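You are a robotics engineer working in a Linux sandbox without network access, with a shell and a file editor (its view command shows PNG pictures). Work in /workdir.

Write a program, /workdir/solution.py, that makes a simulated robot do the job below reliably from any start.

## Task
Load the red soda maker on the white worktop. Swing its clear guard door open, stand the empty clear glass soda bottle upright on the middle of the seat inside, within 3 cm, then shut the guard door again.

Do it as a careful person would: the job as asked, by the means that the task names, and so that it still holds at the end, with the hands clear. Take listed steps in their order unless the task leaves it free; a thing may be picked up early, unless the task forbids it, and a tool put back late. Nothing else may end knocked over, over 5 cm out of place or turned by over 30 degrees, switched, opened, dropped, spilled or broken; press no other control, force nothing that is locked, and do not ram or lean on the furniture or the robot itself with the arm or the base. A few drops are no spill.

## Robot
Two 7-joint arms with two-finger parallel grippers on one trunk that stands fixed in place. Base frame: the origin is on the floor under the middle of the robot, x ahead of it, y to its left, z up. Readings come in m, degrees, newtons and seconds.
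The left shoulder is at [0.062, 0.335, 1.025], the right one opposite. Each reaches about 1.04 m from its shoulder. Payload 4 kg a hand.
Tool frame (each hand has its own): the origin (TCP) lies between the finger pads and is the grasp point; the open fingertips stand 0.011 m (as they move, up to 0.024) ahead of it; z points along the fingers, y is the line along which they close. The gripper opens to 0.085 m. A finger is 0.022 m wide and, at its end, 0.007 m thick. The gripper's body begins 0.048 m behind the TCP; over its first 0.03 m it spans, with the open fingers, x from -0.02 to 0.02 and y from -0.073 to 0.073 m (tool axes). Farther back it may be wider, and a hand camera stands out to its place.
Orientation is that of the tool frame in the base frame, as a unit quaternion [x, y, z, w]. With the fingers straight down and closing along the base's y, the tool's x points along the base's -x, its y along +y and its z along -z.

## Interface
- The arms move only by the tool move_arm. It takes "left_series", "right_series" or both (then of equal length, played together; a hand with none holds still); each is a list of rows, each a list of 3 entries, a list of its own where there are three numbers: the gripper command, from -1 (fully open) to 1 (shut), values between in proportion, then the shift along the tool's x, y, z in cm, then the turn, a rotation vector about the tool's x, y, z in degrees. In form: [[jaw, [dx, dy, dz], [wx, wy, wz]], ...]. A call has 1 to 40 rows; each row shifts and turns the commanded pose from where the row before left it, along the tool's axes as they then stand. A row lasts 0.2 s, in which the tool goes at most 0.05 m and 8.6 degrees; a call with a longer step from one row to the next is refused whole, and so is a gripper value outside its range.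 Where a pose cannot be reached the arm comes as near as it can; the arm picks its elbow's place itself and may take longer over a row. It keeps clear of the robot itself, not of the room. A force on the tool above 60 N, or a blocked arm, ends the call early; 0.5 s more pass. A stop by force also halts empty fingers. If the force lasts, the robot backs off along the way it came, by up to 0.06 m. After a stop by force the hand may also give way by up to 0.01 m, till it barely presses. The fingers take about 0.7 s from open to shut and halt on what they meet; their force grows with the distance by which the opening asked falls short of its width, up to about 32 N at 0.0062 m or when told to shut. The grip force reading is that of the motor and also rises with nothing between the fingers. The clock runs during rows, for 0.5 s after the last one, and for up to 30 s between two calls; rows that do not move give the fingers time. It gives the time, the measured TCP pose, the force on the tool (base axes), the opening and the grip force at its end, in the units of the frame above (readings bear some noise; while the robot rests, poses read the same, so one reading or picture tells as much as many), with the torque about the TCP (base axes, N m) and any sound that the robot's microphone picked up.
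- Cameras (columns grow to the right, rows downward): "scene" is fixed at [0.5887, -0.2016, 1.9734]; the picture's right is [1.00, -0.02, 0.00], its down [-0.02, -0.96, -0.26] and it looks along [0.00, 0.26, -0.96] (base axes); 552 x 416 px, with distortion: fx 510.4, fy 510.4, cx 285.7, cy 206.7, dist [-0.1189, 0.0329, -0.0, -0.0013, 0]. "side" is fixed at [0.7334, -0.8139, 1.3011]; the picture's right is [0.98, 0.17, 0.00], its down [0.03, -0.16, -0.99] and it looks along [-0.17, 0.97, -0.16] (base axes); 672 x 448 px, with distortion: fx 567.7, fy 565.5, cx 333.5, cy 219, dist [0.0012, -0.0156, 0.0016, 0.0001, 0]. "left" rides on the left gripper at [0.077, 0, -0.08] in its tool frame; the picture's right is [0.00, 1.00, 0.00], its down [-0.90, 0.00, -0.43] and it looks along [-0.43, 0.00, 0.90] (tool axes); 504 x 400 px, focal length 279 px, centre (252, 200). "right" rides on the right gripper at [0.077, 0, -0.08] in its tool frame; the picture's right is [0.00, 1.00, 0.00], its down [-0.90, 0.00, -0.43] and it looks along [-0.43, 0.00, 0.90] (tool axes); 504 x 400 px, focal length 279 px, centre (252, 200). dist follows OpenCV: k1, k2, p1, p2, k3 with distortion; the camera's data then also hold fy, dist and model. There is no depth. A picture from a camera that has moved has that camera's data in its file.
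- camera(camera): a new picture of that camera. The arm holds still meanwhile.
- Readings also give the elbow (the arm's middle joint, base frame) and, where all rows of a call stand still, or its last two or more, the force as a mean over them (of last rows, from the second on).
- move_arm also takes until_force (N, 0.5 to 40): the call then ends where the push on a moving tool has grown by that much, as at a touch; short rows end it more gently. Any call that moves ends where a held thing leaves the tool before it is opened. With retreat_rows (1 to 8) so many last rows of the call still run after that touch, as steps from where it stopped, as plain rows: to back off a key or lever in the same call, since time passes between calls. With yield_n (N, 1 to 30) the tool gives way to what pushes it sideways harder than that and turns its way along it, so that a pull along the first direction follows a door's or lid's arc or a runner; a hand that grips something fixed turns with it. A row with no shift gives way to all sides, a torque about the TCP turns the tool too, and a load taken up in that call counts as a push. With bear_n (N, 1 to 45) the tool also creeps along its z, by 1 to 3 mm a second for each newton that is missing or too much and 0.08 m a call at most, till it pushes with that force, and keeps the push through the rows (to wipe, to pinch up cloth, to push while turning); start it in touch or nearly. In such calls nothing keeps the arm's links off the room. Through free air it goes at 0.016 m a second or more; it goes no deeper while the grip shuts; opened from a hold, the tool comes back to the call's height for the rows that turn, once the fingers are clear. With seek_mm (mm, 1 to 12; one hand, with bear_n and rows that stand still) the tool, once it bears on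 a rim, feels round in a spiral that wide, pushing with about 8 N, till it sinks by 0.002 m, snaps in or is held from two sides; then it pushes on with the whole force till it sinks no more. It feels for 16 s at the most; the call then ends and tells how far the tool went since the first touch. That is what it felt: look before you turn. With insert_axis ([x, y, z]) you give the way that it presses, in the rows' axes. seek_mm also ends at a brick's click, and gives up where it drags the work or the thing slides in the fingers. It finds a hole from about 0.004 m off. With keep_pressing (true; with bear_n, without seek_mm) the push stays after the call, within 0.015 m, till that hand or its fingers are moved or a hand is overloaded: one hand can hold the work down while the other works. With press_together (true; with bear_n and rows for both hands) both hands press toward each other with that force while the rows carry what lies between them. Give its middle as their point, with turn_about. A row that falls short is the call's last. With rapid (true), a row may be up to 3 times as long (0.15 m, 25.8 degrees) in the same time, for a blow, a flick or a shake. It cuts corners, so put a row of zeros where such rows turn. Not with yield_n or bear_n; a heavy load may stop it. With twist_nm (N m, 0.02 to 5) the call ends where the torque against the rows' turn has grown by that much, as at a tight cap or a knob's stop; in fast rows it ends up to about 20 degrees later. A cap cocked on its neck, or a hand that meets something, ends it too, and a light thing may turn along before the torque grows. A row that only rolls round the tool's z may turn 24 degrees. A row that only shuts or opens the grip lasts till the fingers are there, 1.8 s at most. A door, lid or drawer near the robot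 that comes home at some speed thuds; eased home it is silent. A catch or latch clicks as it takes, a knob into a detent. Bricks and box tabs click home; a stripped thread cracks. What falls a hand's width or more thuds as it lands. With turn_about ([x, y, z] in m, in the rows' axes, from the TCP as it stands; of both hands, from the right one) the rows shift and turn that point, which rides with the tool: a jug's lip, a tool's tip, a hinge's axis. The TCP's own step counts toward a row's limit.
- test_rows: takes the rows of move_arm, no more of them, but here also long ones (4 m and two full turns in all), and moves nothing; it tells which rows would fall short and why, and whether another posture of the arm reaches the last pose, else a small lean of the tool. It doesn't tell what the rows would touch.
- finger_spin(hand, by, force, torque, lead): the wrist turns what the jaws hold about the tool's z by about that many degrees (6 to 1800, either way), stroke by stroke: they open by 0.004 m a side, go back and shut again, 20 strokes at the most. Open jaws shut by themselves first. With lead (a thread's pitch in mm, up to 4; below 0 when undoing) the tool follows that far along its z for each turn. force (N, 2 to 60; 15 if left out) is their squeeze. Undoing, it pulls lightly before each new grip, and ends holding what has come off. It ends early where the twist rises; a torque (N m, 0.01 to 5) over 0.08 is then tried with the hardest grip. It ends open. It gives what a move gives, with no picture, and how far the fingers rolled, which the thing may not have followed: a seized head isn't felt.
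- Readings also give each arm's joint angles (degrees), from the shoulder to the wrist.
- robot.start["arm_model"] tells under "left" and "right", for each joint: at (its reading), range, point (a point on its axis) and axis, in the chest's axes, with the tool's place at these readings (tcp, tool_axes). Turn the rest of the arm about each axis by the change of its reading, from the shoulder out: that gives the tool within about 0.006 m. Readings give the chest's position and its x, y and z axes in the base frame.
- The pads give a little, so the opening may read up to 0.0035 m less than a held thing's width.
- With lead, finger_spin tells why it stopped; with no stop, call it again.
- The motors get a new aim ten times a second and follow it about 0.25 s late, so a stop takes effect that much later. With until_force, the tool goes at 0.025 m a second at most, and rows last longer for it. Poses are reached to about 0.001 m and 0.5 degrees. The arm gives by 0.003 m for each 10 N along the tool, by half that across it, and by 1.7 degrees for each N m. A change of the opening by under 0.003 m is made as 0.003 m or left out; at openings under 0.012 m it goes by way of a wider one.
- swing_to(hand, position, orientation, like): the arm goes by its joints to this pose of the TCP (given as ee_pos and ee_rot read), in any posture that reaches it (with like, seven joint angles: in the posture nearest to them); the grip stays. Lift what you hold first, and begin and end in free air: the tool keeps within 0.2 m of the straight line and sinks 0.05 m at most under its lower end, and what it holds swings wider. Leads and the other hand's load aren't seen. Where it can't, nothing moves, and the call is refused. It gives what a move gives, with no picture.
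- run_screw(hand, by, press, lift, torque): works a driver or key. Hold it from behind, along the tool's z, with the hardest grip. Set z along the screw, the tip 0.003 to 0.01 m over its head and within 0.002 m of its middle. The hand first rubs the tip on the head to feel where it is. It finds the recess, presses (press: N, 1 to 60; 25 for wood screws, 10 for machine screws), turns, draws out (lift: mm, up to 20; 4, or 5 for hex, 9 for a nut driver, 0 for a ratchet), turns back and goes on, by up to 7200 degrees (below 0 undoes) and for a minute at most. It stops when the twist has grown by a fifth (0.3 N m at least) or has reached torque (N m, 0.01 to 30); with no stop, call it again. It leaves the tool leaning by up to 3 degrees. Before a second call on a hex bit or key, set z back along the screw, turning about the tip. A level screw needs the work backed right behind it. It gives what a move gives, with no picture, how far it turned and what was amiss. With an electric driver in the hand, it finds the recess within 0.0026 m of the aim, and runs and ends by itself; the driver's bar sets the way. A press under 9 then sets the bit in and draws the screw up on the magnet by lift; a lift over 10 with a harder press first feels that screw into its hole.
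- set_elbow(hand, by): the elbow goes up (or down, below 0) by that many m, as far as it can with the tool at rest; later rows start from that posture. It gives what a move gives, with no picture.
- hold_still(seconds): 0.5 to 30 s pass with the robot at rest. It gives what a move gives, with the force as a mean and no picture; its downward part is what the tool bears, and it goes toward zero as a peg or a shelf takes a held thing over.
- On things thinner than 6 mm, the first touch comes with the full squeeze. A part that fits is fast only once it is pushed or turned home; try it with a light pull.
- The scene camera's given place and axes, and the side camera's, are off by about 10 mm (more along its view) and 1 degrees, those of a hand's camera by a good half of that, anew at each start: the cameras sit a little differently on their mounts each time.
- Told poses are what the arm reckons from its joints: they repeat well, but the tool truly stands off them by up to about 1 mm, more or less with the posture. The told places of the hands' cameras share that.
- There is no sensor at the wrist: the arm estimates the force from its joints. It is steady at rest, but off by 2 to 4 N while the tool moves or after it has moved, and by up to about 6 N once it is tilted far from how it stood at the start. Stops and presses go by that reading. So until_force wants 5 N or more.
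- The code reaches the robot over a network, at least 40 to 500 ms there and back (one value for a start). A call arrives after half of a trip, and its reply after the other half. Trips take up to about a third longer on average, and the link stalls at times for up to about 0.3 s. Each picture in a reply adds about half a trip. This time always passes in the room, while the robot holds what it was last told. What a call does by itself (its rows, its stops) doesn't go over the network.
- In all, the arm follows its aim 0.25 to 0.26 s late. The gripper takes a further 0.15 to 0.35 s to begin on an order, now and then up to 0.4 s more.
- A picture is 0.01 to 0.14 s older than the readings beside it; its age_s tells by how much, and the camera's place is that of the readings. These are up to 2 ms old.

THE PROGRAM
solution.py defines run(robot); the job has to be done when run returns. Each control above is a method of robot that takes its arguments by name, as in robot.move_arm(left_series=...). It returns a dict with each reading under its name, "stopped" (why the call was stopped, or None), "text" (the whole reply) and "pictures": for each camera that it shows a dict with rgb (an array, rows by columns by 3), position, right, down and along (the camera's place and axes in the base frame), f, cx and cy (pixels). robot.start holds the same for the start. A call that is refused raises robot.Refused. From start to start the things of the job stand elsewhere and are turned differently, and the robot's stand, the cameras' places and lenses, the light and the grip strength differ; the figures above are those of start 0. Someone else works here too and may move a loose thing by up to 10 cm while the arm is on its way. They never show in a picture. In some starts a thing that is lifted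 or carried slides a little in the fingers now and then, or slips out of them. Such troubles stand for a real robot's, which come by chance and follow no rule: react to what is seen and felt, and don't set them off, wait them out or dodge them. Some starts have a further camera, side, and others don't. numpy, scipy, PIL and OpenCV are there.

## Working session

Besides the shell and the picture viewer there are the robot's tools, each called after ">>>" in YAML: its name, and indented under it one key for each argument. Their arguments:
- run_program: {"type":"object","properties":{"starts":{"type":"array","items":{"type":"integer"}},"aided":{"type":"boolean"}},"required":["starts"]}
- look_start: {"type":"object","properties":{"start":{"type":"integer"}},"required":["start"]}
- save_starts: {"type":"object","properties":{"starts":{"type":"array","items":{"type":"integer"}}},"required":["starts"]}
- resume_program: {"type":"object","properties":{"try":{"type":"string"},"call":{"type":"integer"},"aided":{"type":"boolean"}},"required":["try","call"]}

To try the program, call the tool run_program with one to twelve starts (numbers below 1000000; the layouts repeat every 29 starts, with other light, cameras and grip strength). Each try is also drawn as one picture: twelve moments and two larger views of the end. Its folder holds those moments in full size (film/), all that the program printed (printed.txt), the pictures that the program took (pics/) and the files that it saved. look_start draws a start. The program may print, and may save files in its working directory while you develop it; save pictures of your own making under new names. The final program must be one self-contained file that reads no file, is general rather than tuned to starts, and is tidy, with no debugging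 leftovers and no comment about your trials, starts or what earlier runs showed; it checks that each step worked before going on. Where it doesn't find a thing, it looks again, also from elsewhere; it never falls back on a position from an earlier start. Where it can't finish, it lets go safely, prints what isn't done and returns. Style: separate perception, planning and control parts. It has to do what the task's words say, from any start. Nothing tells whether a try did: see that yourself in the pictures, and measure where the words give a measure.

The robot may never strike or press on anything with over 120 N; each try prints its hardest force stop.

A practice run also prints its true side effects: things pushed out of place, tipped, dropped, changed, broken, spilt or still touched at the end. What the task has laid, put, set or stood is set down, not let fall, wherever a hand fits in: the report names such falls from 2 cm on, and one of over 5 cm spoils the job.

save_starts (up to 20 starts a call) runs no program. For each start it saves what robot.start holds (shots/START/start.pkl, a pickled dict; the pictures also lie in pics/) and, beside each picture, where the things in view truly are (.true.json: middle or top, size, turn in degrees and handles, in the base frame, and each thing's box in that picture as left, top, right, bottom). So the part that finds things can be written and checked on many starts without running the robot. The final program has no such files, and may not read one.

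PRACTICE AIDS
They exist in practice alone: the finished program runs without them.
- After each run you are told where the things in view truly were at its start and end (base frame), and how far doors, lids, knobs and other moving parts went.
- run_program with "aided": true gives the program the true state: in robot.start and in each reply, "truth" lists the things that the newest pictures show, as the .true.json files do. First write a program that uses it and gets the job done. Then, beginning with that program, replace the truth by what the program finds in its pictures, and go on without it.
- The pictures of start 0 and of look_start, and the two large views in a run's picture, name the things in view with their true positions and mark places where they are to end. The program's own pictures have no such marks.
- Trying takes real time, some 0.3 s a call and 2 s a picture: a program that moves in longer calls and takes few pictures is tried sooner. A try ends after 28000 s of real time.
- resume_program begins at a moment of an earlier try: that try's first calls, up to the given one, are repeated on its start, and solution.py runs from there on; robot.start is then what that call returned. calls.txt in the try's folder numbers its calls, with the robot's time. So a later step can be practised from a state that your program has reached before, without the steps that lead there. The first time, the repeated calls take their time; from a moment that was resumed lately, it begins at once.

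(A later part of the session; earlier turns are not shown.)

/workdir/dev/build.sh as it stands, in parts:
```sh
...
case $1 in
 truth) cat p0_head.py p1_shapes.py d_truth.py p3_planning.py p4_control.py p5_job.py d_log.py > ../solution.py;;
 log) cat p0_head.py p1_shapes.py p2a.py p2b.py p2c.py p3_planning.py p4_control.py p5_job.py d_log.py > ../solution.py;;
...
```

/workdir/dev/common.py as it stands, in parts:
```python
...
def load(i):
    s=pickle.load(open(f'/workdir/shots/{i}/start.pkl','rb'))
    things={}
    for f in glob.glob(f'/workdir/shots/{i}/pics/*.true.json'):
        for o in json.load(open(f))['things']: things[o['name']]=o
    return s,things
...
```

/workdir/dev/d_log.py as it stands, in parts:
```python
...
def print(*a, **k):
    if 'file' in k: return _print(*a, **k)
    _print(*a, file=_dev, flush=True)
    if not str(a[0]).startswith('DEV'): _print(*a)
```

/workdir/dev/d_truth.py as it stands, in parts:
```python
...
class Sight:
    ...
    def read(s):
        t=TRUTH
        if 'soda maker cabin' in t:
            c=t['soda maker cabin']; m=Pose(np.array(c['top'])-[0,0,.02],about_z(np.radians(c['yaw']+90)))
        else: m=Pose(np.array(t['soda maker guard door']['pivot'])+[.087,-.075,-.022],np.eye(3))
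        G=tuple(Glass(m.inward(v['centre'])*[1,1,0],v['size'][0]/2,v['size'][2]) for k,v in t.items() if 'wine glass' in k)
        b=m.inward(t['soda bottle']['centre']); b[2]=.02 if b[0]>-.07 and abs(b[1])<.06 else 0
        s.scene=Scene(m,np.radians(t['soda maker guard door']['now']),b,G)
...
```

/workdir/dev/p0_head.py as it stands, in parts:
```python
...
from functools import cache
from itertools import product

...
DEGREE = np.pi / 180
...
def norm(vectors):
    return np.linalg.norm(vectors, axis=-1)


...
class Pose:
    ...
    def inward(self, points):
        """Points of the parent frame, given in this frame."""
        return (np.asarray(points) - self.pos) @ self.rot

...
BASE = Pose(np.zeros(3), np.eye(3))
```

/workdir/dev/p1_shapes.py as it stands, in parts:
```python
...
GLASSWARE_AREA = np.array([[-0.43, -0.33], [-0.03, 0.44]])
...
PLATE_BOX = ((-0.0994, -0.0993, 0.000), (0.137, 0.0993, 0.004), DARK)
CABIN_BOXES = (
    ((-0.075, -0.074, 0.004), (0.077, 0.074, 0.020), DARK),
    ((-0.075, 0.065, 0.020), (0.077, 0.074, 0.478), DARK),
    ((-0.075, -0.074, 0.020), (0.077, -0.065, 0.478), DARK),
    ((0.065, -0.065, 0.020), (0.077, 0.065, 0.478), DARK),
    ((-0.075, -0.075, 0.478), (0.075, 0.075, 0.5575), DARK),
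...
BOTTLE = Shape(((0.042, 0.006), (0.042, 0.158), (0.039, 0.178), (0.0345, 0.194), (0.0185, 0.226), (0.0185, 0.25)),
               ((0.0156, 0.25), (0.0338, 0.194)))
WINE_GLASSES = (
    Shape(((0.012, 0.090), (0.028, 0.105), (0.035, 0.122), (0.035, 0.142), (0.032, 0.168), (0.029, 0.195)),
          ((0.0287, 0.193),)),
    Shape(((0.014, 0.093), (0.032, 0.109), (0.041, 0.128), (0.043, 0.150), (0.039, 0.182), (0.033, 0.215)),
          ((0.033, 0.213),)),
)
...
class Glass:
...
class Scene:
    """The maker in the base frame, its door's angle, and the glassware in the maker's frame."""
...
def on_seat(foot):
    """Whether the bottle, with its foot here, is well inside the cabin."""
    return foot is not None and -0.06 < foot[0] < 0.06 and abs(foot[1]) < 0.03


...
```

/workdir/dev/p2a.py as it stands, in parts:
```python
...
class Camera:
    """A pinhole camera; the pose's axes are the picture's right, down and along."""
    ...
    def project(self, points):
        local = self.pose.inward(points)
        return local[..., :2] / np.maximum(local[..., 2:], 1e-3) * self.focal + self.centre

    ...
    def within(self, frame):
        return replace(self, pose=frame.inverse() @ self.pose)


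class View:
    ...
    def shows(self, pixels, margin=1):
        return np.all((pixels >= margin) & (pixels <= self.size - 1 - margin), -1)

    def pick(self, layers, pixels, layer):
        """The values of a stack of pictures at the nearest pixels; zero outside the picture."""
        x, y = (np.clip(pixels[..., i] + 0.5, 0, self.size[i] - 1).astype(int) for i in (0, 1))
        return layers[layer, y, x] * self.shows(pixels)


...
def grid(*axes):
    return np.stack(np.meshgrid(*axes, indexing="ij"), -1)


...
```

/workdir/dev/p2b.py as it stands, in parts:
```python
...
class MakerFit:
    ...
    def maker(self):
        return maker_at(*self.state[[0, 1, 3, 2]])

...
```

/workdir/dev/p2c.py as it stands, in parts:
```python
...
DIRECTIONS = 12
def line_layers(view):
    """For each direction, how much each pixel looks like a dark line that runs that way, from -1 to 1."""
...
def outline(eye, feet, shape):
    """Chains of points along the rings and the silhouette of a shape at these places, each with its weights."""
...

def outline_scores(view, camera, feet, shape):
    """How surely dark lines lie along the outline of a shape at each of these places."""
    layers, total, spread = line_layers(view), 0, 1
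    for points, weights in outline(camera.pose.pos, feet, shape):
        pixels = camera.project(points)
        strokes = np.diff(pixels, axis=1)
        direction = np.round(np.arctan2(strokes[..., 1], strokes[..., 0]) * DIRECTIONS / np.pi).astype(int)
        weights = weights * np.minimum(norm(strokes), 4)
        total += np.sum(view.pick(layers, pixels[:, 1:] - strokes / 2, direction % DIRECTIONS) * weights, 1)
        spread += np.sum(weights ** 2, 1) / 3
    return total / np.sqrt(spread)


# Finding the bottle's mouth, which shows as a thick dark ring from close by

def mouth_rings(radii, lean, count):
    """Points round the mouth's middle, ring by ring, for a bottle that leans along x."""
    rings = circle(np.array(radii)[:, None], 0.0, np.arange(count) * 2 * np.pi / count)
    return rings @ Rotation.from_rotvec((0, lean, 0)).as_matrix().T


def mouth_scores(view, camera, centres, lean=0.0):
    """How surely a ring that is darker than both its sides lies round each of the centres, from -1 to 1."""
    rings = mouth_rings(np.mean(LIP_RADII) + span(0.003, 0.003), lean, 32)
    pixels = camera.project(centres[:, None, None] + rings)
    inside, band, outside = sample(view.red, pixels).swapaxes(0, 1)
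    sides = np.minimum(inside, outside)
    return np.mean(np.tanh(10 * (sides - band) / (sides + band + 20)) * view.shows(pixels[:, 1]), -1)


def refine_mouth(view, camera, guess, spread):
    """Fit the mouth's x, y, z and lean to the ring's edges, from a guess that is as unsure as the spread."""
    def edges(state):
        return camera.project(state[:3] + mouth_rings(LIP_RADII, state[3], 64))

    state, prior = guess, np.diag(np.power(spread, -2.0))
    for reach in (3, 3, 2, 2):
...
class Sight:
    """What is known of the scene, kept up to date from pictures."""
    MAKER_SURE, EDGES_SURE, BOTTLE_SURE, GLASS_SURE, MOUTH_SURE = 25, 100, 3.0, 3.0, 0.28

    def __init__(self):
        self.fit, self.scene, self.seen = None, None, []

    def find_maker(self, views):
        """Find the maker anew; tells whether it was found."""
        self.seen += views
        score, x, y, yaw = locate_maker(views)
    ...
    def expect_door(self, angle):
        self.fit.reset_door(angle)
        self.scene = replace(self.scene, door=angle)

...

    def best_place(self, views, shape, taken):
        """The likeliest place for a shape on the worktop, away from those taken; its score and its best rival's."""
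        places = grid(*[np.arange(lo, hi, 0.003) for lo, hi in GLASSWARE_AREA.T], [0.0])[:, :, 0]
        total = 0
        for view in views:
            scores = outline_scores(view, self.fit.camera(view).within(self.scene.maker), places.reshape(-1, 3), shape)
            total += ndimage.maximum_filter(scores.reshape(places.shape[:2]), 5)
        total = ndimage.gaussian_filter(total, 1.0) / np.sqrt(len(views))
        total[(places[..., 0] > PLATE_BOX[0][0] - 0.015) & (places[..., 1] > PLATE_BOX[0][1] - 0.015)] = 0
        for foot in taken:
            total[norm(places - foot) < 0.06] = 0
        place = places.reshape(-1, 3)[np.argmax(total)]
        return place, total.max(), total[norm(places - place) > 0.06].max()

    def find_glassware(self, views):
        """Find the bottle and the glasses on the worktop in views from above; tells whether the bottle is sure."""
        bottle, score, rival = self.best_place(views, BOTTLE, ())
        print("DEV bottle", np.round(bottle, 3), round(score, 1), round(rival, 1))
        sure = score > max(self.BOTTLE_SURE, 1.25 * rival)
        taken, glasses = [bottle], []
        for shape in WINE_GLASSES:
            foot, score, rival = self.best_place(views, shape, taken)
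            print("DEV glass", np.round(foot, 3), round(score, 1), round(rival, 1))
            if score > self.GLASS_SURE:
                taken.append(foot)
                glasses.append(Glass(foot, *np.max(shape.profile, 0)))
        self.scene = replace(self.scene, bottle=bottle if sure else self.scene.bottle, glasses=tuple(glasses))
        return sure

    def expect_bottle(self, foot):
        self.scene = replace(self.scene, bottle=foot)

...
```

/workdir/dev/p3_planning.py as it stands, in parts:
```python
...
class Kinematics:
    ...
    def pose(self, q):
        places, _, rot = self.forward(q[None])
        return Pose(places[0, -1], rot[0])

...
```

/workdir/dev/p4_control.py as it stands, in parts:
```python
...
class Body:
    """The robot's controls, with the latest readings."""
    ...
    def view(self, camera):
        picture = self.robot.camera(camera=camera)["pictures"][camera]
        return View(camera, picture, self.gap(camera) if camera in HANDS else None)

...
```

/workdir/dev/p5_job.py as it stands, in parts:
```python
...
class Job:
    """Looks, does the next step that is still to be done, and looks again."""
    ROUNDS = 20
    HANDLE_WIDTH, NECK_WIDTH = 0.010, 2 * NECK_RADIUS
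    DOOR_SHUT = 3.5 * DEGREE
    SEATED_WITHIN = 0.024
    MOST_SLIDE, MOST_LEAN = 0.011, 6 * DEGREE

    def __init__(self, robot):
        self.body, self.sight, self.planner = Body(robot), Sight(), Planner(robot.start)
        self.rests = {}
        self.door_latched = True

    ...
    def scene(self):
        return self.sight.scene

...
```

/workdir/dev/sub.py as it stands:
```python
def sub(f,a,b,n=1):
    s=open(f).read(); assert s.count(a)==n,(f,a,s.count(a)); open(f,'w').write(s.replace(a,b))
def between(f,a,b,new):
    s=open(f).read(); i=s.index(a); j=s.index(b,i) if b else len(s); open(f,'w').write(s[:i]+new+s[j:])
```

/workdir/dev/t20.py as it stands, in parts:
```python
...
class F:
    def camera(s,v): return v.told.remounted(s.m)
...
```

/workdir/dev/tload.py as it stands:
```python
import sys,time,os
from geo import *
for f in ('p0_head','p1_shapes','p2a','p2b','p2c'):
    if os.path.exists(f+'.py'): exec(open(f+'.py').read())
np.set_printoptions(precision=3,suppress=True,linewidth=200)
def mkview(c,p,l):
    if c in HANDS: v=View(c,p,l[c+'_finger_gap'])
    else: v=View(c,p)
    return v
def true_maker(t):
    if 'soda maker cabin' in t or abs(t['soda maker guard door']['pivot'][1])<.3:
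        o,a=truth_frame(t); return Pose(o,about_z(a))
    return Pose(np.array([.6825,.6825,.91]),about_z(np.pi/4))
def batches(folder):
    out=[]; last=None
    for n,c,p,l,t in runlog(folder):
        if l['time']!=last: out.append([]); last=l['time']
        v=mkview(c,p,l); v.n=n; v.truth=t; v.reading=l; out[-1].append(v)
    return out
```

```bash
cd /workdir/runs; for s in 102 103 108 109 112 115; do echo == $s; grep -E 'DEV (bottle|glass|cpu)|Looking' 017_start$s/dev.txt | cut -c1-170 | tr '\n' ';' | sed 's/DEV //g'; echo; grep hold 017_start$s/dev.txt | awk '{print $3}' | tr '\n' ' '; echo;  grep mouth 017_start$s/dev.txt | awk '{print $3}' | tr '\n' ' '; echo; tail -1 017_start$s/calls.txt | cut -c1-60; done
```

```text
== 102
bottle [-0.325  0.021  0.   ] 6.9 2.5;glass [-0.238  0.222  0.   ] 4.5 2.0;glass [-0.238  0.351  0.   ] 3.0 2.3;bottle [-0.325  0.021  0.   ] 7.5 2.5;glass [-0.238  0.222  0.   ] 4.7 2.2;glass [-0.238  0.351  0.   ] 4.0 2.5;cpu 22;
0.8 0.8 0.72 0.67 0.69 0.69 0.68 
0.14 0.12 0.12 0.59 0.82 1.07 0.43 
126 211.2 s camera
== 103
bottle [-0.232 -0.138  0.   ] 4.9 2.4;glass [-0.358  0.219  0.   ] 8.2 2.6;glass [-0.358  0.351  0.   ] 3.4 2.0;bottle [-0.232 -0.138  0.   ] 4.9 2.4;glass [-0.358  0.219  0.   ] 6.8 2.5;glass [-0.157 -0.036  0.   ] 3.2 2.8;cpu 25;
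0.78 0.91 0.96 0.68 0.54 0.53 0.52 
1.11 0.82 0.13 0.78 0.76 0.95 0.91 
132 222.8 s camera
== 108
bottle [-0.13  -0.156  0.   ] 3.0 2.2;glass [-0.253  0.222  0.   ] 4.2 2.0;glass [-0.253  0.351  0.   ] 2.7 2.2;bottle [-0.13  -0.156  0.   ] 3.8 2.5;glass [-0.253  0.219  0.   ] 4.7 2.2;glass [-0.157 -0.036  0.   ] 3.4 2.8;cpu 22;
0.89 0.89 0.87 0.56 0.46 0.44 0.47 
0.92 1.05 1.08 1.1 0.95 0.75 0.8 
116 264.4 s camera
== 109
bottle [-0.292  0.114  0.   ] 6.3 2.1;glass [-0.211  0.222  0.   ] 4.6 2.2;glass [-0.211  0.354  0.   ] 2.8 2.1;bottle [-0.211 -0.15   0.   ] 4.4 2.2;glass [-0.211  0.222  0.   ] 4.4 2.3;glass [-0.211  0.351  0.   ] 3.0 2.0;bottle [-0.208 -0.15   0.   ] 4.0 2.2;glass [-0.211  0.222  0.   ] 4.7 2.4;glass [-0.211  0.351  0.   ] 3.4 2.5;cpu 31;
0.87 0.8 0.82 0.83 0.74 0.79 0.78 0.73 0.65 0.65 0.63 
0.84 0.85 0.56 0.82 1.08 0.98 0.16 1.09 0.93 0.75 0.6 
176 303.2 s camera
== 112
bottle [-0.403  0.057  0.   ] 6.4 2.3;glass [-0.334  0.219  0.   ] 6.5 2.8;glass [-0.334  0.351  0.   ] 3.3 1.9;bottle [-0.403  0.057  0.   ] 6.2 2.6;glass [-0.334  0.219  0.   ] 7.2 2.7;glass [-0.334  0.351  0.   ] 3.1 2.7;cpu 24;
0.71 0.76 0.81 0.73 0.78 0.78 0.77 
0.12 0.12 0.12 1.11 1.12 0.97 0.89 
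126 218.4 s camera
== 115
bottle [-0.235 -0.141  0.   ] 5.0 2.1;glass [-0.238  0.222  0.   ] 5.5 1.9;glass [-0.238  0.351  0.   ] 2.9 2.2;bottle [-0.235 -0.141  0.   ] 5.1 2.3;glass [-0.238  0.222  0.   ] 5.4 2.1;glass [-0.241  0.351  0.   ] 3.2 2.4;cpu 22;
0.7 0.81 0.72 0.67 0.75 0.75 0.73 
0.94 0.5 0.12 1.05 0.95 0.77 0.55 
121 254.4 s camera
```

```bash
cd /workdir/dev; cat > mklook.py <<'EOF'
exec(open('tload.py').read())
import io,contextlib,copy
def quiet(f,*a):
    with contextlib.redirect_stdout(io.StringIO()) as o: r=f(*a)
    return r,o.getvalue()
out=[]
for f in sorted(sum([glob.glob('/workdir/runs/'+g) for g in sys.argv[2:]],[])):
    B=batches(f); m=true_maker(B[0][0].truth); S=Sight(); quiet(S.find_maker,B[0]); quiet(S.find_maker,B[1]); cur=[]
    for b in B[2:]:
        t=b[-1].truth; door=t['soda maker guard door']['now']
        vs=[v for v in b if v.tool is not None and abs(np.degrees(np.arcsin(-v.tool.rot[2,2]))-46)<2]
        if len(b)==1 and vs:
            if abs(np.degrees(S.scene.door)-door)>3: S.expect_door(np.radians(door))
            quiet(S.track,vs); v=vs[0]
            cur.append((v.name,v.rgb.astype(np.uint8),S.fit.camera(v).within(S.scene.maker).__dict__.copy()))
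            cur[-1][2]['pose']=(cur[-1][2]['pose'].pos,cur[-1][2]['pose'].rot)
            tt={k:S.scene.maker.inward(x.get('centre',x.get('top',[0,0,0]))) for k,x in t.items() if 'glass' in k or 'bottle' in k}; d=door
        elif cur:
            out.append((f[14:],d,tt,cur)); cur=[]
    print(f,len(out),flush=True)
pickle.dump(out,open(sys.argv[1],'wb'))
print(out[-1][2])
EOF
(python mklook.py look0.pkl '016_*' '017_start10[23]' > /tmp/a.txt &  python mklook.py look1.pkl '017_start10[4689]' '017_start11*' > /tmp/b.txt; wait); tail -3 /tmp/a.txt /tmp/b.txt
```

```text
tail: option used in invalid context -- 3
```

```bash
cd /workdir/dev; cat /tmp/a.txt /tmp/b.txt; ls /workdir/runs/015_start57; sed -n 1,40p t14.py
```

```text
/workdir/runs/016_start0 2
/workdir/runs/016_start3 5
/workdir/runs/016_start41 7
/workdir/runs/016_start6 9
/workdir/runs/017_start102 11
/workdir/runs/017_start103 13
{'soda bottle': array([-0.23 , -0.139,  0.123]), 'spotted white wine glass': array([-0.357,  0.218,  0.095]), 'spotted red wine glass': array([-0.357,  0.348,  0.105]), 'glass polisher power switch': array([-0.136,  0.278,  0.05 ])}
/workdir/runs/017_start104 4
/workdir/runs/017_start106 6
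/workdir/runs/017_start108 8
/workdir/runs/017_start109 11
/workdir/runs/017_start112 13
/workdir/runs/017_start115 15
{'soda bottle': array([-0.231, -0.141,  0.125]), 'spotted red wine glass': array([-0.237,  0.351,  0.107]), 'spotted white wine glass': array([-0.237,  0.221,  0.097]), 'glass polisher power switch': array([-0.133,  0.28 ,  0.052])}
calls.txt
film
film.png
log.pkl
moves.txt
pics
printed.txt
solution.py
exec(open('tload.py').read())
import pickle
def layers(image,blur,win,floor,clip,grad=0):
    image=cv2.GaussianBlur(np.log(image+30),(0,0),blur)
    xx,xy,yy,gx,gy=(cv2.Sobel(image,cv2.CV_32F,*o,ksize=3)/k for o,k in (((2,0),4),((1,1),4),((0,2),4),((1,0),8),((0,1),8)))
    a=np.arange(12,dtype=np.float32)[:,None,None]*np.pi/12
    b=np.sin(a)**2*xx-np.sin(2*a)*xy+np.cos(a)**2*yy
    e=cv2.GaussianBlur((b**2).mean(0)+grad*(gx**2+gy**2),(0,0),win)
    return np.tanh(b/np.sqrt(e+floor*np.percentile(e,25))/clip).astype(np.float32)
SH={'soda bottle':(((.0407,.006),(.0407,.158),(.0375,.178),(.033,.194),(.0172,.226),(.0172,.25)),((.016,.25),(.0335,.194))),'spotted white wine glass':(WINE_GLASSES[0],(WINE_GLASSES[0][-1],)),'spotted red wine glass':(WINE_GLASSES[1],(WINE_GLASSES[1][-1],))}
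def data():
  for f,st,sl,t in pickle.load(open('states2.pkl','rb')):
    B=batches(f); M=maker_at(*st[[0,1,3,2]]); V=[b[0] for b in B[2:]]
    yield f[-2:],V,[v.told.remounted(st[sl[v.name]]).within(M) for v in V],M,t
if __name__=='__main__':
  VAR=eval(sys.argv[2]); step=.0025
  key=[k for k in SH if sys.argv[1] in k][0]; prof,rings=SH[key]
  G=grid(np.arange(-.43,.0,step),np.arange(-.32,.44,step),[0.])[:,:,0]; res=[]
  for name,V,C,M,t in data():
    if key not in t: continue
    p=M.inward(t[key]['centre']); near=norm(G[...,:2]-p[:2])<.012
    oth=np.min([norm(G[...,:2]-M.inward(t[o]['centre'])[:2]) for o in SH if o in t and (o==key or 'wine' in o and 'wine' in key)],0)>.05
    maps=[[] for _ in VAR]
    for v,c in zip(V,C):
        a,e=map(c.project,outline(c.pose.pos,G.reshape(-1,3),prof,rings)); s=e-a; mid=(a+e)/2
        d=np.round(np.arctan2(s[...,1],s[...,0])*12/np.pi).astype(int)%12
        x,y=(np.clip(mid[...,k]+.5,0,v.size[k]-1).astype(int) for k in (0,1)); idx=(d*v.size[1]+y)*v.size[0]+x
        n=(idx.shape[1]-20*len(rings))//2
        for m,var in zip(maps,VAR):
            o=dict(blur=.9,win=3,floor=4,clip=2,grad=0,sil=1,sh=1); o.update(var)
            w=np.minimum(norm(s),4); w[:,:2*n]*=o['sil']; w[:,2*n+20:]*=o['sh']; w=w/np.sqrt((w*w).sum(1,keepdims=True)/3+1)*v.shows(mid)
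            r=layers(v.rgb.mean(2),*[o[k] for k in ('blur','win','floor','clip','grad')]).ravel()[idx]*w
            m.append(ndimage.maximum_filter(r.sum(1).reshape(G.shape[:2]),5))
    row=[]
    for m in maps: S=sum(m); row.append((S[near].max(),S[oth].max()))
    res.append(row); print(name,' '.join('%.1f/%.1f'%r for r in row),'|',' '.join('%.1f/%.1f'%(a[near].max(),a[oth].max()) for a in maps[0]),flush=True)
  res=np.array(res); q=res[...,0]/res[...,1]; print('mean',q.mean(0).round(2),'min',q.min(0).round(2))
```

```bash
cd /workdir/dev; cat > t22.py <<'EOF'
exec(open('tload.py').read())
class V(View):
    def __init__(s,rgb): s.rgb=rgb.astype(np.float32); s.size=np.array(rgb.shape[1::-1])
def corners(lo,hi): return np.array(list(product(*zip(lo,hi))))
def scores2(view,camera,feet,shape,layers):
    total,spread,seen=0,1,0
    for points,weights in outline(camera.pose.pos,feet,shape):
        pixels=camera.project(points); strokes=np.diff(pixels,axis=1)
        direction=np.round(np.arctan2(strokes[...,1],strokes[...,0])*DIRECTIONS/np.pi).astype(int)
        weights=weights*np.minimum(norm(strokes),4); mid=pixels[:,1:]-strokes/2
        total+=np.sum(view.pick(layers,mid,direction%DIRECTIONS)*weights,1)
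        spread+=np.sum(weights**2,1)/3; seen+=np.sum(weights**2*view.shows(mid),1)/3
    return total/np.sqrt(spread),seen/spread
places=grid(*[np.arange(lo,hi,0.003) for lo,hi in GLASSWARE_AREA.T],[0.0])[:,:,0]
names=['soda bottle','spotted white wine glass','spotted red wine glass']
res=[]
for name,door,tt,cur in pickle.load(open(sys.argv[1],'rb')):
    row=[]; line=f'{name:13s} d{door:3.0f}'
    for key,shape in zip(names,(BOTTLE,*WINE_GLASSES)):
        T={k:[0,0] for k in (0,1)}
        for h,rgb,c in cur[:2]:
            v=V(rgb); cam=Camera(Pose(*c['pose']),c['focal'],c['centre']); L=line_layers(v)
            mask=np.ones(rgb.shape[:2],np.uint8)
            cv2.fillConvexPoly(mask,cv2.convexHull(np.round(cam.project(corners((-.075,-.075,0),(.077,.075,.5575)))).astype(np.int32)),0)
            for k,LL in enumerate((L,L*mask)):
                s,sh=scores2(v,cam,places.reshape(-1,3),shape,LL)
                T[k][0]+=ndimage.maximum_filter(s.reshape(places.shape[:2]),5); T[k][1]+=sh.reshape(places.shape[:2])
        line+=' |'
        for k,nrm in ((0,0),(0,1),(1,1)):
            tot=ndimage.gaussian_filter(T[k][0],1.)/np.sqrt(np.maximum(T[k][1],1) if nrm else 2)
            tot[(places[...,0]>PLATE_BOX[0][0]-.015)&(places[...,1]>PLATE_BOX[0][1]-.015)]=0
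            for o in names[:names.index(key)]:
                if o in tt: tot[norm(places[...,:2]-tt[o][:2])<.06]=0
            d=norm(places[...,:2]-tt[key][:2]); a,b=tot[d<.012].max(),tot[d>.06].max(); row.append((a,b)); line+=f' {a:.1f}/{b:.1f}'
        line+=str(np.round(100*places.reshape(-1,3)[np.argmax(tot*(d>.06))][:2]).astype(int))
    print(line,flush=True); res.append(row)
EOF
(python t22.py look0.pkl > /tmp/a.txt 2>&1 & python t22.py look1.pkl > /tmp/b.txt 2>&1; wait); cat /tmp/a.txt /tmp/b.txt
```

```text
016_start0    d  0 | 5.1/2.1 5.9/2.6 5.9/2.6[-36  36] | 7.0/3.0 7.4/3.0 7.4/3.0[-21  23] | 2.4/2.0 3.4/2.0 3.4/1.9[ -8 -28]
016_start0    d106 | 5.3/2.1 6.1/2.5 6.1/2.5[-36  36] | 6.9/3.0 7.2/3.1 7.2/3.1[-21  23] | 3.1/2.6 4.4/2.7 4.4/2.0[ -8 -17]
016_start3    d  0 | 2.9/2.2 2.9/2.8 2.9/2.8[-28  41] | 5.2/2.5 6.2/2.5 6.2/2.5[ -7 -27] | 3.2/2.1 4.5/2.1 4.5/2.0[ -8 -28]
016_start3    d  0 | 5.6/2.0 6.6/2.8 6.6/2.8[-28  41] | 5.3/2.2 6.3/2.3 6.3/2.3[-21  30] | 3.1/2.1 4.4/2.1 4.4/1.9[-21  29]
016_start3    d106 | 5.3/2.4 6.2/3.2 6.2/3.2[-28  41] | 5.2/2.1 6.1/2.2 6.1/2.2[-21  30] | 3.1/2.9 4.4/2.9 4.4/2.1[ -8 -28]
016_start41   d  0 | 4.1/3.8 4.3/3.9 4.3/3.9[-28  17] | 6.5/2.5 6.5/2.5 6.5/2.5[-21  23] | 5.7/1.7 5.7/1.7 5.7/1.7[ -7 -13]
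016_start41   d105 | 3.9/3.2 4.2/3.2 4.2/3.2[-28  17] | 6.5/2.7 6.5/2.7 6.5/2.7[-21  22] | 6.3/2.3 6.4/2.3 6.4/1.9[-22  29]
016_start6    d  0 | 3.9/2.1 4.0/3.0 4.0/3.0[-28  42] | 3.5/2.0 5.0/2.3 5.0/2.3[-21  30] | 3.3/2.1 4.6/2.1 4.6/2.1[-42  14]
016_start6    d104 | 5.5/2.4 5.5/3.4 5.5/3.4[-28  42] | 3.8/1.9 5.3/2.7 5.3/2.7[ -8 -27] | 2.2/2.8 3.1/2.9 3.1/1.8[-20   5]
017_start102  d  0 | 6.4/2.3 6.4/3.1 6.4/3.1[-23  36] | 4.7/2.0 4.7/2.3 4.7/2.3[-21  31] | 2.9/2.2 4.1/2.2 4.1/1.9[-22  29]
017_start102  d104 | 7.6/2.8 7.6/3.8 7.6/3.8[-23  36] | 4.5/2.2 4.5/2.5 4.5/2.5[-21  31] | 3.2/2.7 4.5/2.7 4.5/1.9[ -8 -29]
017_start103  d  0 | 5.3/2.6 5.7/2.6 5.7/2.6[-35  36] | 6.8/2.5 6.8/2.6 6.8/2.6[ -7 -27] | 3.7/2.0 5.3/2.0 5.3/1.8[-42  20]
017_start103  d106 | 5.1/2.6 5.5/2.6 5.5/2.5[-15 -11] | 8.0/2.3 8.1/2.5 8.1/2.5[-21  30] | 3.3/3.4 4.7/3.4 4.7/1.9[-22  29]
017_start104  d  0 | 4.5/1.9 4.5/2.4 4.5/2.4[-32  36] | 8.3/2.3 8.4/2.5 8.4/2.5[ -8 -27] | 3.2/2.1 4.5/2.1 4.5/2.1[ -8 -17]
017_start104  d  0 | 4.9/2.4 4.9/3.3 4.5/3.3[-32  36] | 8.3/2.9 8.4/2.9 8.4/2.9[-21  23] | 3.8/2.0 5.4/2.0 5.4/1.9[-20   6]
017_start104  d  0 | 5.0/2.4 5.9/2.9 5.9/2.9[-32  36] | 7.3/2.9 7.3/2.9 7.3/2.9[-21  23] | 4.2/1.9 5.8/1.9 5.8/1.9[ -8 -17]
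017_start104  d105 | 5.2/2.1 6.0/2.5 6.0/2.5[-32  36] | 7.4/3.1 7.4/3.1 7.4/3.1[-21  23] | 3.1/2.4 4.4/2.5 4.4/1.9[ -8 -29]
017_start106  d  0 | 4.4/2.9 5.0/2.9 5.0/2.9[-28  20] | 7.1/2.3 7.1/2.3 7.1/2.3[-21  23] | 7.7/2.3 7.8/2.3 7.8/1.9[ -8 -29]
017_start106  d106 | 4.5/2.4 5.1/2.4 5.1/2.4[-28  21] | 6.1/2.4 6.2/2.4 6.2/2.4[-21  23] | 7.9/2.0 8.0/2.0 8.0/1.8[-27  13]
017_start108  d  0 | 3.2/2.0 3.8/2.1 3.8/2.1[-10 -21] | 4.9/2.1 4.9/2.3 4.9/2.3[-20  30] | 2.1/2.2 2.9/2.2 2.9/2.0[-17  31]
017_start108  d105 | 3.4/2.4 4.0/2.4 4.0/2.4[-24  36] | 3.7/2.3 3.8/2.5 3.8/2.5[ -7 -27] | 2.5/3.4 3.6/3.4 3.6/1.8[-21  29]
017_start109  d  0 | 6.5/1.9 6.5/2.6 6.5/2.6[-20  36] | 4.7/2.1 4.7/2.5 4.7/2.5[-21  30] | 3.0/2.1 4.2/2.1 4.2/1.7[-17  31]
017_start109  d  0 | 4.4/2.2 5.1/3.1 5.1/3.1[-20  36] | 4.5/2.3 4.5/2.7 4.5/2.7[-21  30] | 2.8/1.8 3.9/2.2 3.9/2.2[ -8 -27]
017_start109  d107 | 4.2/2.2 4.9/2.8 4.9/2.8[-20  36] | 4.7/2.4 4.7/2.8 4.7/2.8[-21  30] | 3.1/2.7 4.3/2.7 4.3/2.2[ -8 -28]
017_start112  d  0 | 5.5/1.9 5.5/2.4 5.5/2.4[-33  36] | 7.2/2.7 7.3/2.7 7.3/2.7[-21  23] | 3.8/1.9 5.3/2.2 5.3/2.2[ -8 -29]
017_start112  d105 | 5.7/2.2 5.7/2.9 5.7/2.9[-33  36] | 7.1/2.8 7.1/2.8 7.1/2.8[-21  23] | 3.6/2.5 5.0/2.5 5.0/1.8[ -3 -30]
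017_start115  d  0 | 5.2/2.1 6.1/2.5 6.1/2.5[-23  36] | 5.3/2.0 5.4/2.6 5.4/2.6[ -7 -27] | 3.2/2.2 4.5/2.2 4.5/1.6[-28  28]
017_start115  d104 | 5.2/2.1 6.0/2.8 6.0/2.8[-23  36] | 4.8/2.2 4.9/2.6 4.9/2.6[ -7 -27] | 2.6/2.4 3.6/2.4 3.6/2.1[ -8 -29]
```

```bash
cd /workdir/dev; cat > /tmp/e.py <<'EOF'
import sys; sys.path.insert(0,'/workdir/dev')
from sub import *
between('p2c.py','def outline_scores(','# Finding the bottle\'s mouth','''def outline_scores(view, camera, feet, shape):
    """How surely dark lines lie along a shape's outline at each of these places, and what share of it is in view."""
    cabin = camera.project(list(product(*zip(CABIN_BOXES[0][0], CABIN_BOXES[-1][1])))).round().astype(np.int32)
    layers = line_layers(view) * cv2.fillConvexPoly(np.ones(view.red.shape, np.uint8), cv2.convexHull(cabin), 0)
    total, spread, shown = 0, 1, 0
    for points, weights in outline(camera.pose.pos, feet, shape):
        pixels = camera.project(points)
        strokes, middles = np.diff(pixels, axis=1), (pixels[:, 1:] + pixels[:, :-1]) / 2
        direction = np.round(np.arctan2(strokes[..., 1], strokes[..., 0]) * DIRECTIONS / np.pi).astype(int)
        weights = weights * np.minimum(norm(strokes), 4)
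        total += np.sum(view.pick(layers, middles, direction % DIRECTIONS) * weights, 1)
        spread += np.sum(weights ** 2, 1) / 3
        shown += np.sum(weights ** 2 * view.shows(middles), 1) / 3
    return total / np.sqrt(spread), shown / spread


def apart(a, b):
    return norm(a - b) > 0.06


def likely_places(sights, shape, count=4):
    """The places on the worktop at which a shape fits these views and cameras best, each with its score."""
    places = grid(*[np.arange(lo, hi, 0.003) for lo, hi in GLASSWARE_AREA.T], [0.0])
    size, places = places.shape[:2], places.reshape(-1, 3)
    scores, shares = zip(*[outline_scores(view, camera, places, shape) for view, camera in sights])
    total = sum(ndimage.maximum_filter(score.reshape(size), 5) for score in scores)
    total = ndimage.gaussian_filter(total, 1.0).ravel() / np.sqrt(np.maximum(sum(shares), 1))
    total[np.all(places[:, :2] > np.subtract(PLATE_BOX[0][:2], 0.015), 1)] = 0
    found = []
    for _ in range(count):
        found.append((places[np.argmax(total)], total.max()))
        total = total * apart(places, found[-1][0])
    return found


''')
between('p2c.py','    def best_place(','    def expect_bottle(','''    def find_glassware(self, views):
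        """Find the bottle and the glasses on the worktop in views from above; tells whether the bottle is sure."""
        sights = [(view, self.fit.camera(view).within(self.scene.maker)) for view in views]
        candidates = [likely_places(sights, shape) for shape in (BOTTLE, *WINE_GLASSES)]
        layouts = [layout for layout in product(*candidates)
                   if all(apart(a, b) for (a, _), (b, _) in combinations(layout, 2))]
        (bottle, score), *others = max(layouts, key=lambda layout: sum(score for _, score in layout))
        glasses = tuple(Glass(foot, *np.max(shape.profile, 0))
                        for (foot, fit), shape in zip(others, WINE_GLASSES) if fit > self.GLASS_SURE)
        taken = np.array([bottle, *(glass.foot for glass in glasses)])
        rival = max([fit for foot, fit in candidates[0] if apart(taken, foot).all()], default=0)
        sure = score > max(self.BOTTLE_SURE, 1.25 * rival)
        print("DEV bottle", np.round(bottle, 3), round(score, 1), round(rival, 1), [(np.round(a[:2], 3), round(b, 1)) for a, b in others])
        self.scene = replace(self.scene, bottle=bottle if sure else self.scene.bottle, glasses=glasses)
        return sure

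''')
sub('p0_head.py','from itertools import product','from itertools import combinations, product')
sub('p2c.py','25, 100, 3.0, 3.0, 0.28','25, 100, 3.0, 2.7, 0.28')
EOF
python /tmp/e.py
cat > t23.py <<'EOF'
exec(open('tload.py').read())
class V(View):
    def __init__(s,rgb,cam): s.rgb=rgb.astype(np.float32); s.size=np.array(rgb.shape[1::-1]); s.red=s.rgb[...,0]; s.cam=cam
class F:
    def camera(s,v): return v.cam
names=['soda bottle','spotted white wine glass','spotted red wine glass']
import io,contextlib
for name,door,tt,cur in pickle.load(open(sys.argv[1],'rb')):
    S=Sight(); S.fit=F(); S.scene=Scene(BASE); t0=time.time()
    with contextlib.redirect_stdout(io.StringIO()) as o: ok=S.find_glassware([V(rgb,Camera(Pose(*c['pose']),c['focal'],c['centre'])) for h,rgb,c in cur])
    e=[norm((a-tt[k])[:2])*1000 for a,k in zip([S.scene.bottle if ok else np.ones(3)]+[g.foot for g in S.scene.glasses],names)]
    print(name,round(door),len(cur),ok,np.round(e),o.getvalue().strip()[10:].replace('array','').replace('np.float64',''),round(time.time()-t0,1),flush=True)
EOF
(python t23.py look0.pkl > /tmp/a.txt 2>&1 & python t23.py look1.pkl > /tmp/b.txt 2>&1; wait); cat /tmp/a.txt /tmp/b.txt
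```

```text
016_start0 0 2 True [3. 2. 2.]  [-0.286 -0.111  0.   ] 5.9 2.1 [(([-0.367,  0.222]), (7.4)), (([-0.367,  0.351]), (3.4))] 2.7
016_start0 106 2 True [3. 2. 1.]  [-0.286 -0.111  0.   ] 6.1 1.8 [(([-0.367,  0.222]), (7.2)), (([-0.367,  0.351]), (4.4))] 2.6
016_start3 0 3 True [3. 0. 3.]  [-0.142  0.117  0.   ] 3.8 2.2 [(([-0.292,  0.273]), (7.3)), (([-0.289,  0.402]), (4.9))] 2.7
016_start3 0 2 True [2. 0. 4.]  [-0.19  -0.171  0.   ] 6.6 2.4 [(([-0.292,  0.273]), (6.3)), (([-0.289,  0.402]), (4.4))] 1.8
016_start3 106 2 True [2. 1. 0.]  [-0.19  -0.171  0.   ] 6.2 2.4 [(([-0.292,  0.273]), (6.1)), (([-0.292,  0.402]), (4.4))] 1.9
016_start41 0 4 True [4. 4. 4.]  [-0.304 -0.105  0.   ] 8.0 2.6 [(([-0.292,  0.039]), (8.8)), (([-0.292,  0.168]), (7.1))] 3.6
016_start41 105 2 True [3. 2. 1.]  [-0.304 -0.108  0.   ] 4.2 1.8 [(([-0.289,  0.039]), (6.5)), (([-0.289,  0.168]), (6.4))] 1.8
016_start6 0 2 True [4. 3. 3.]  [-0.382  0.09   0.   ] 4.0 2.0 [(([-0.292,  0.279]), (5.0)), (([-0.289,  0.411]), (4.6))] 1.8
016_start6 104 2 True [3. 4. 4.]  [-0.382  0.087  0.   ] 5.5 2.2 [(([-0.292,  0.279]), (5.3)), (([-0.289,  0.411]), (3.1))] 1.7
017_start102 0 2 True [1. 2. 3.]  [-0.325  0.021  0.   ] 6.4 1.8 [(([-0.238,  0.222]), (4.7)), (([-0.238,  0.351]), (4.1))] 1.7
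017_start102 104 2 True [1. 1. 2.]  [-0.325  0.021  0.   ] 7.6 1.9 [(([-0.238,  0.222]), (4.5)), (([-0.238,  0.351]), (4.5))] 1.8
017_start103 0 2 True [2. 4. 3.]  [-0.232 -0.138  0.   ] 5.7 2.6 [(([-0.358,  0.222]), (6.8)), (([-0.358,  0.351]), (5.3))] 1.8
017_start103 106 2 True [3. 2. 3.]  [-0.232 -0.138  0.   ] 5.5 2.5 [(([-0.358,  0.219]), (8.1)), (([-0.358,  0.351]), (4.7))] 1.8
017_start104 0 2 True [6. 5. 6.]  [-0.22   0.162  0.   ] 4.5 1.9 [(([-0.331,  0.222]), (8.4)), (([-0.331,  0.354]), (4.5))] 2.4
017_start104 0 2 True [6. 5. 5.]  [-0.22   0.153  0.   ] 4.5 2.1 [(([-0.331,  0.222]), (8.4)), (([-0.331,  0.351]), (5.4))] 1.7
017_start104 0 2 True [5. 5. 5.]  [-0.208 -0.15   0.   ] 5.9 2.5 [(([-0.331,  0.222]), (7.3)), (([-0.331,  0.351]), (5.8))] 1.9
017_start104 105 2 True [5. 3. 4.]  [-0.208 -0.15   0.   ] 6.0 2.2 [(([-0.331,  0.219]), (7.4)), (([-0.331,  0.351]), (4.4))] 1.8
017_start106 0 2 True [1. 3. 5.]  [-0.124 -0.159  0.   ] 5.0 2.0 [(([-0.292,  0.063]), (7.1)), (([-0.289,  0.195]), (7.8))] 1.8
017_start106 106 2 True [1. 2. 2.]  [-0.124 -0.159  0.   ] 5.1 1.9 [(([-0.292,  0.06 ]), (6.2)), (([-0.289,  0.192]), (8.0))] 1.8
017_start108 0 2 True [2. 1. 1.]  [-0.13  -0.156  0.   ] 3.8 2.1 [(([-0.253,  0.222]), (4.9)), (([-0.253,  0.351]), (2.9))] 1.8
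017_start108 105 2 True [2. 1. 1.]  [-0.13  -0.156  0.   ] 4.0 2.4 [(([-0.253,  0.222]), (3.8)), (([-0.253,  0.351]), (3.6))] 1.7
017_start109 0 2 True [1. 1. 2.]  [-0.292  0.114  0.   ] 6.5 1.9 [(([-0.211,  0.222]), (4.7)), (([-0.211,  0.354]), (4.2))] 1.8
017_start109 0 2 True [3. 1. 2.]  [-0.211 -0.15   0.   ] 5.1 2.0 [(([-0.211,  0.222]), (4.5)), (([-0.211,  0.354]), (3.9))] 1.7
017_start109 107 2 True [3. 1. 1.]  [-0.211 -0.15   0.   ] 4.9 2.0 [(([-0.211,  0.222]), (4.7)), (([-0.211,  0.351]), (4.3))] 1.8
017_start112 0 2 True [3. 4. 4.]  [-0.403  0.057  0.   ] 5.5 1.7 [(([-0.334,  0.222]), (7.3)), (([-0.334,  0.351]), (5.3))] 1.8
017_start112 105 2 True [3. 3. 4.]  [-0.403  0.057  0.   ] 5.7 2.2 [(([-0.334,  0.219]), (7.1)), (([-0.334,  0.351]), (5.0))] 1.8
017_start115 0 2 True [4. 2. 2.]  [-0.235 -0.141  0.   ] 6.1 2.0 [(([-0.238,  0.222]), (5.4)), (([-0.238,  0.351]), (4.5))] 1.8
017_start115 104 2 True [4. 2. 4.]  [-0.235 -0.141  0.   ] 6.0 2.0 [(([-0.238,  0.222]), (4.9)), (([-0.241,  0.351]), (3.6))] 1.8
```

```bash
cd /workdir/dev; cat > /tmp/e.py <<'EOF'
import sys; sys.path.insert(0,'/workdir/dev')
from sub import *
sub('p2c.py','''        layouts = [layout for layout in product(*candidates)
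                   if all(apart(a, b) for (a, _), (b, _) in combinations(layout, 2))]
        (bottle, score), *others = max(layouts, key=lambda layout: sum(score for _, score in layout))
''','''        (bottle, score), *others = max(product(*candidates), key=layout_score)
''')
sub('p2c.py','''    return found


''','''    return found


def layout_score(layout):
    """How well one scored place for each shape fits in all; no two things can stand at the same place."""
    places, scores = zip(*layout)
    return sum(scores) * all(apart(a, b) for a, b in combinations(places, 2))


''')
sub('p5_job.py','DOOR_SHUT = 3.5 * DEGREE','DOOR_SHUT = 5 * DEGREE')
sub('build.sh',' final)',''' inject) cat p0_head.py p1_shapes.py p2a.py p2b.py p2c.py p3_planning.py p4_control.py p5_job.py d_log.py d_inject.py > ../solution.py;;
 final)''')
EOF
python /tmp/e.py
cat > d_inject.py <<'EOF'

_done=set()
def _once(k):
    if k in _done: return False
    _done.add(k); print('DEV INJECT',k); return True
_fm=Sight.find_maker
def _find_maker(s,views):
    if _once('maker'): s.seen+=views; return False
    return _fm(s,views)
Sight.find_maker=_find_maker
_fg=Sight.find_glassware
def _find_glassware(s,views):
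    r=_fg(s,views)
    if r and s.scene.door>1.5 and _once('moved'): s.expect_bottle(s.scene.bottle+np.array([-0.03,-0.07,0]))
    return r
Sight.find_glassware=_find_glassware
_mh=Sight.mouth_in_hand
def _mouth_in_hand(s,view,at_first=None):
    r=_mh(s,view,at_first); x=s.scene.maker.inward(view.tool.pos)
    if at_first is not None and abs(x[1])<.02 and r is not None:
        if -.18<x[0]<-.16 and _once('doorway'): return None
        if x[0]>-.06 and _once('inside'): return None
    return r
Sight.mouth_in_hand=_mouth_in_hand
_sb=Sight.spot_bottle
def _spot_bottle(s,view,surely=False):
    r=_sb(s,view,surely)
    if r and on_seat(s.scene.bottle) and s.scene.bottle[0]>-.022 and 'inside' in _done and _once('unseen'): return False
    return r
Sight.spot_bottle=_spot_bottle
_cm=Body.command
def _command(s,c,**k):
    _cm(s,c,**k); s.clicked=False
Body.command=_command
EOF
./build.sh inject
```

```text
1576 ../solution.py
```

>>> run_program:
  starts: [117,118,120]
  aided: true

```text
start 117: the program ran to its end; ended at 668 s after 307 calls; force stops 0; side effects: none; picture: runs/018_start117/film.png
truly, at the start (base frame, m): soda maker guard door middle [0.883, -0.057, 1.16], turned to 0.0 degrees (shut 0.0, open 110.0); soda bottle middle [0.714, -0.122, 1.035], turned -80.0 degrees; soda maker cabin top [0.965, -0.05, 0.93], turned -90.0 degrees; spotted red wine glass middle [0.675, 0.165, 1.017], turned 15.0 degrees; spotted white wine glass middle [0.675, 0.035, 1.007], turned 143.0 degrees
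truly, at the end (base frame, m): soda maker guard door middle [0.883, -0.057, 1.16], turned to 0.0 degrees (shut 0.0, open 110.0); soda bottle middle [0.952, -0.048, 1.055], turned -96.0 degrees
truly, parts that move: soda maker guard door turns from 0 (shut) to 110 (open) degrees: 0 at the start, 0 to 107.5 on the way, 0 at the end; soda maker gas key slides from 0 (shut) to 3 (open) mm: -0 at the start, -0 to -0 on the way, -0 at the end; soda maker clamp lever turns from 0 (shut) to 85 (open) degrees: 0 at the start, 0 to 0 on the way, 0 at the end; soda maker head slides from 0 (shut) to 179 (open) mm: 0 at the start, 0 to 0 on the way, 0 at the end; polishing mop turns from 0 (shut) to 360 (open) degrees: 0 at the start, 0 to 0 on the way, 0 at the end; glass polisher power switch turns from 0 (shut) to 70 (open) degrees: 0 at the start, 0 to 0 on the way, 0 at the end; gas cylinder valve turns from 0 (shut) to 90 (open) degrees: 0 at the start, 0 to 0 on the way, 0 at the end
Looking again: the soda maker is not in sight.
Looking again: the bottle stands elsewhere.
Looking again: the bottle has slipped.
Looking again: the bottle has slipped.

start 118: the program ran to its end; ended at 673 s after 339 calls; force stops 0; side effects: none; picture: runs/018_start118/film.png
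truly, at the start (base frame, m): soda maker guard door middle [0.833, -0.007, 1.16], turned to 0.0 degrees (shut 0.0, open 110.0); soda bottle middle [0.649, -0.082, 1.035], turned -97.0 degrees; soda maker cabin top [0.915, 0.0, 0.93], turned -90.0 degrees; spotted white wine glass middle [0.684, 0.22, 1.007], turned 143.0 degrees
truly, at the end (base frame, m): soda maker guard door middle [0.833, -0.007, 1.16], turned to 0.0 degrees (shut 0.0, open 110.0); soda bottle middle [0.904, -0.005, 1.055], turned -109.0 degrees
truly, parts that move: soda maker guard door turns from 0 (shut) to 110 (open) degrees: 0 at the start, 0 to 105.9 on the way, 0 at the end; soda maker gas key slides from 0 (shut) to 3 (open) mm: -0 at the start, -0 to -0 on the way, -0 at the end; soda maker clamp lever turns from 0 (shut) to 85 (open) degrees: 0 at the start, 0 to 0 on the way, 0 at the end; polishing mop turns from 0 (shut) to 360 (open) degrees: 0 at the start, 0 to 0 on the way, 0 at the end; glass polisher power switch turns from 0 (shut) to 70 (open) degrees: 0 at the start, 0 to 0 on the way, 0 at the end; soda maker head slides from 0 (shut) to 179 (open) mm: 0 at the start, 0 to 0 on the way, 0 at the end; gas cylinder valve turns from 0 (shut) to 90 (open) degrees: 0 at the start, 0 to 0 on the way, 0 at the end; left bar cupboard door turns from 0 (shut) to 108 (open) degrees: 0 at the start, 0 to 0 on the way, 0 at the end
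Looking again: the soda maker is not in sight.
Looking again: the bottle stands elsewhere.
Looking again: the bottle has slipped.
Looking again: the bottle has slipped.
Looking again: the bottle is not where it was.
Looking again: the bottle stands elsewhere.

start 120: the program ran to its end; ended at 1065 s after 553 calls; force stops 0; side effects: none; picture: runs/018_start120/film.png
truly, at the start (base frame, m): soda maker guard door middle [0.833, -0.007, 1.16], turned to 0.0 degrees (shut 0.0, open 110.0); soda bottle middle [0.552, -0.098, 1.035], turned -18.0 degrees; soda maker cabin top [0.915, 0.0, 0.93], turned -90.0 degrees; spotted white wine glass middle [0.625, 0.267, 1.007], turned 143.0 degrees
truly, at the end (base frame, m): soda maker guard door middle [0.833, -0.007, 1.16], turned to 0.0 degrees (shut 0.0, open 110.0); soda bottle middle [0.905, -0.008, 1.055], turned -34.0 degrees
truly, parts that move: soda maker guard door turns from 0 (shut) to 110 (open) degrees: 0 at the start, 0 to 105.9 on the way, 0 at the end; soda maker gas key slides from 0 (shut) to 3 (open) mm: -0 at the start, -0 to -0 on the way, -0 at the end; soda maker clamp lever turns from 0 (shut) to 85 (open) degrees: 0 at the start, 0 to 0 on the way, 0 at the end; polishing mop turns from 0 (shut) to 360 (open) degrees: 0 at the start, 0 to 0 on the way, 0 at the end; glass polisher power switch turns from 0 (shut) to 70 (open) degrees: 0 at the start, 0 to 0 on the way, 0 at the end; soda maker head slides from 0 (shut) to 179 (open) mm: 0 at the start, 0 to 0 on the way, 0 at the end; gas cylinder valve turns from 0 (shut) to 90 (open) degrees: 0 at the start, 0 to 0 on the way, 0 at the end; left bar cupboard door turns from 0 (shut) to 108 (open)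 degrees: 0 at the start, 0 to 0 on the way, 0 at the end
Looking again: the soda maker is not in sight.
Looking again: the bottle stands elsewhere.
Looking again: the bottle has slipped.
Looking again: the right arm was stopped (stopped in row 5 (right hand): the held thing left the tool; the commanded pose is now the measured one).
Looking again: the right arm was stopped (stopped in row 11 (right hand): the held thing left the tool; the commanded pose is now the measured one).
Looking again: the bottle has slid in the fingers.
Looking again: the bottle has slipped.
Looking again: the bottle is not where it was.
Looking again: the bottle stands elsewhere.
```

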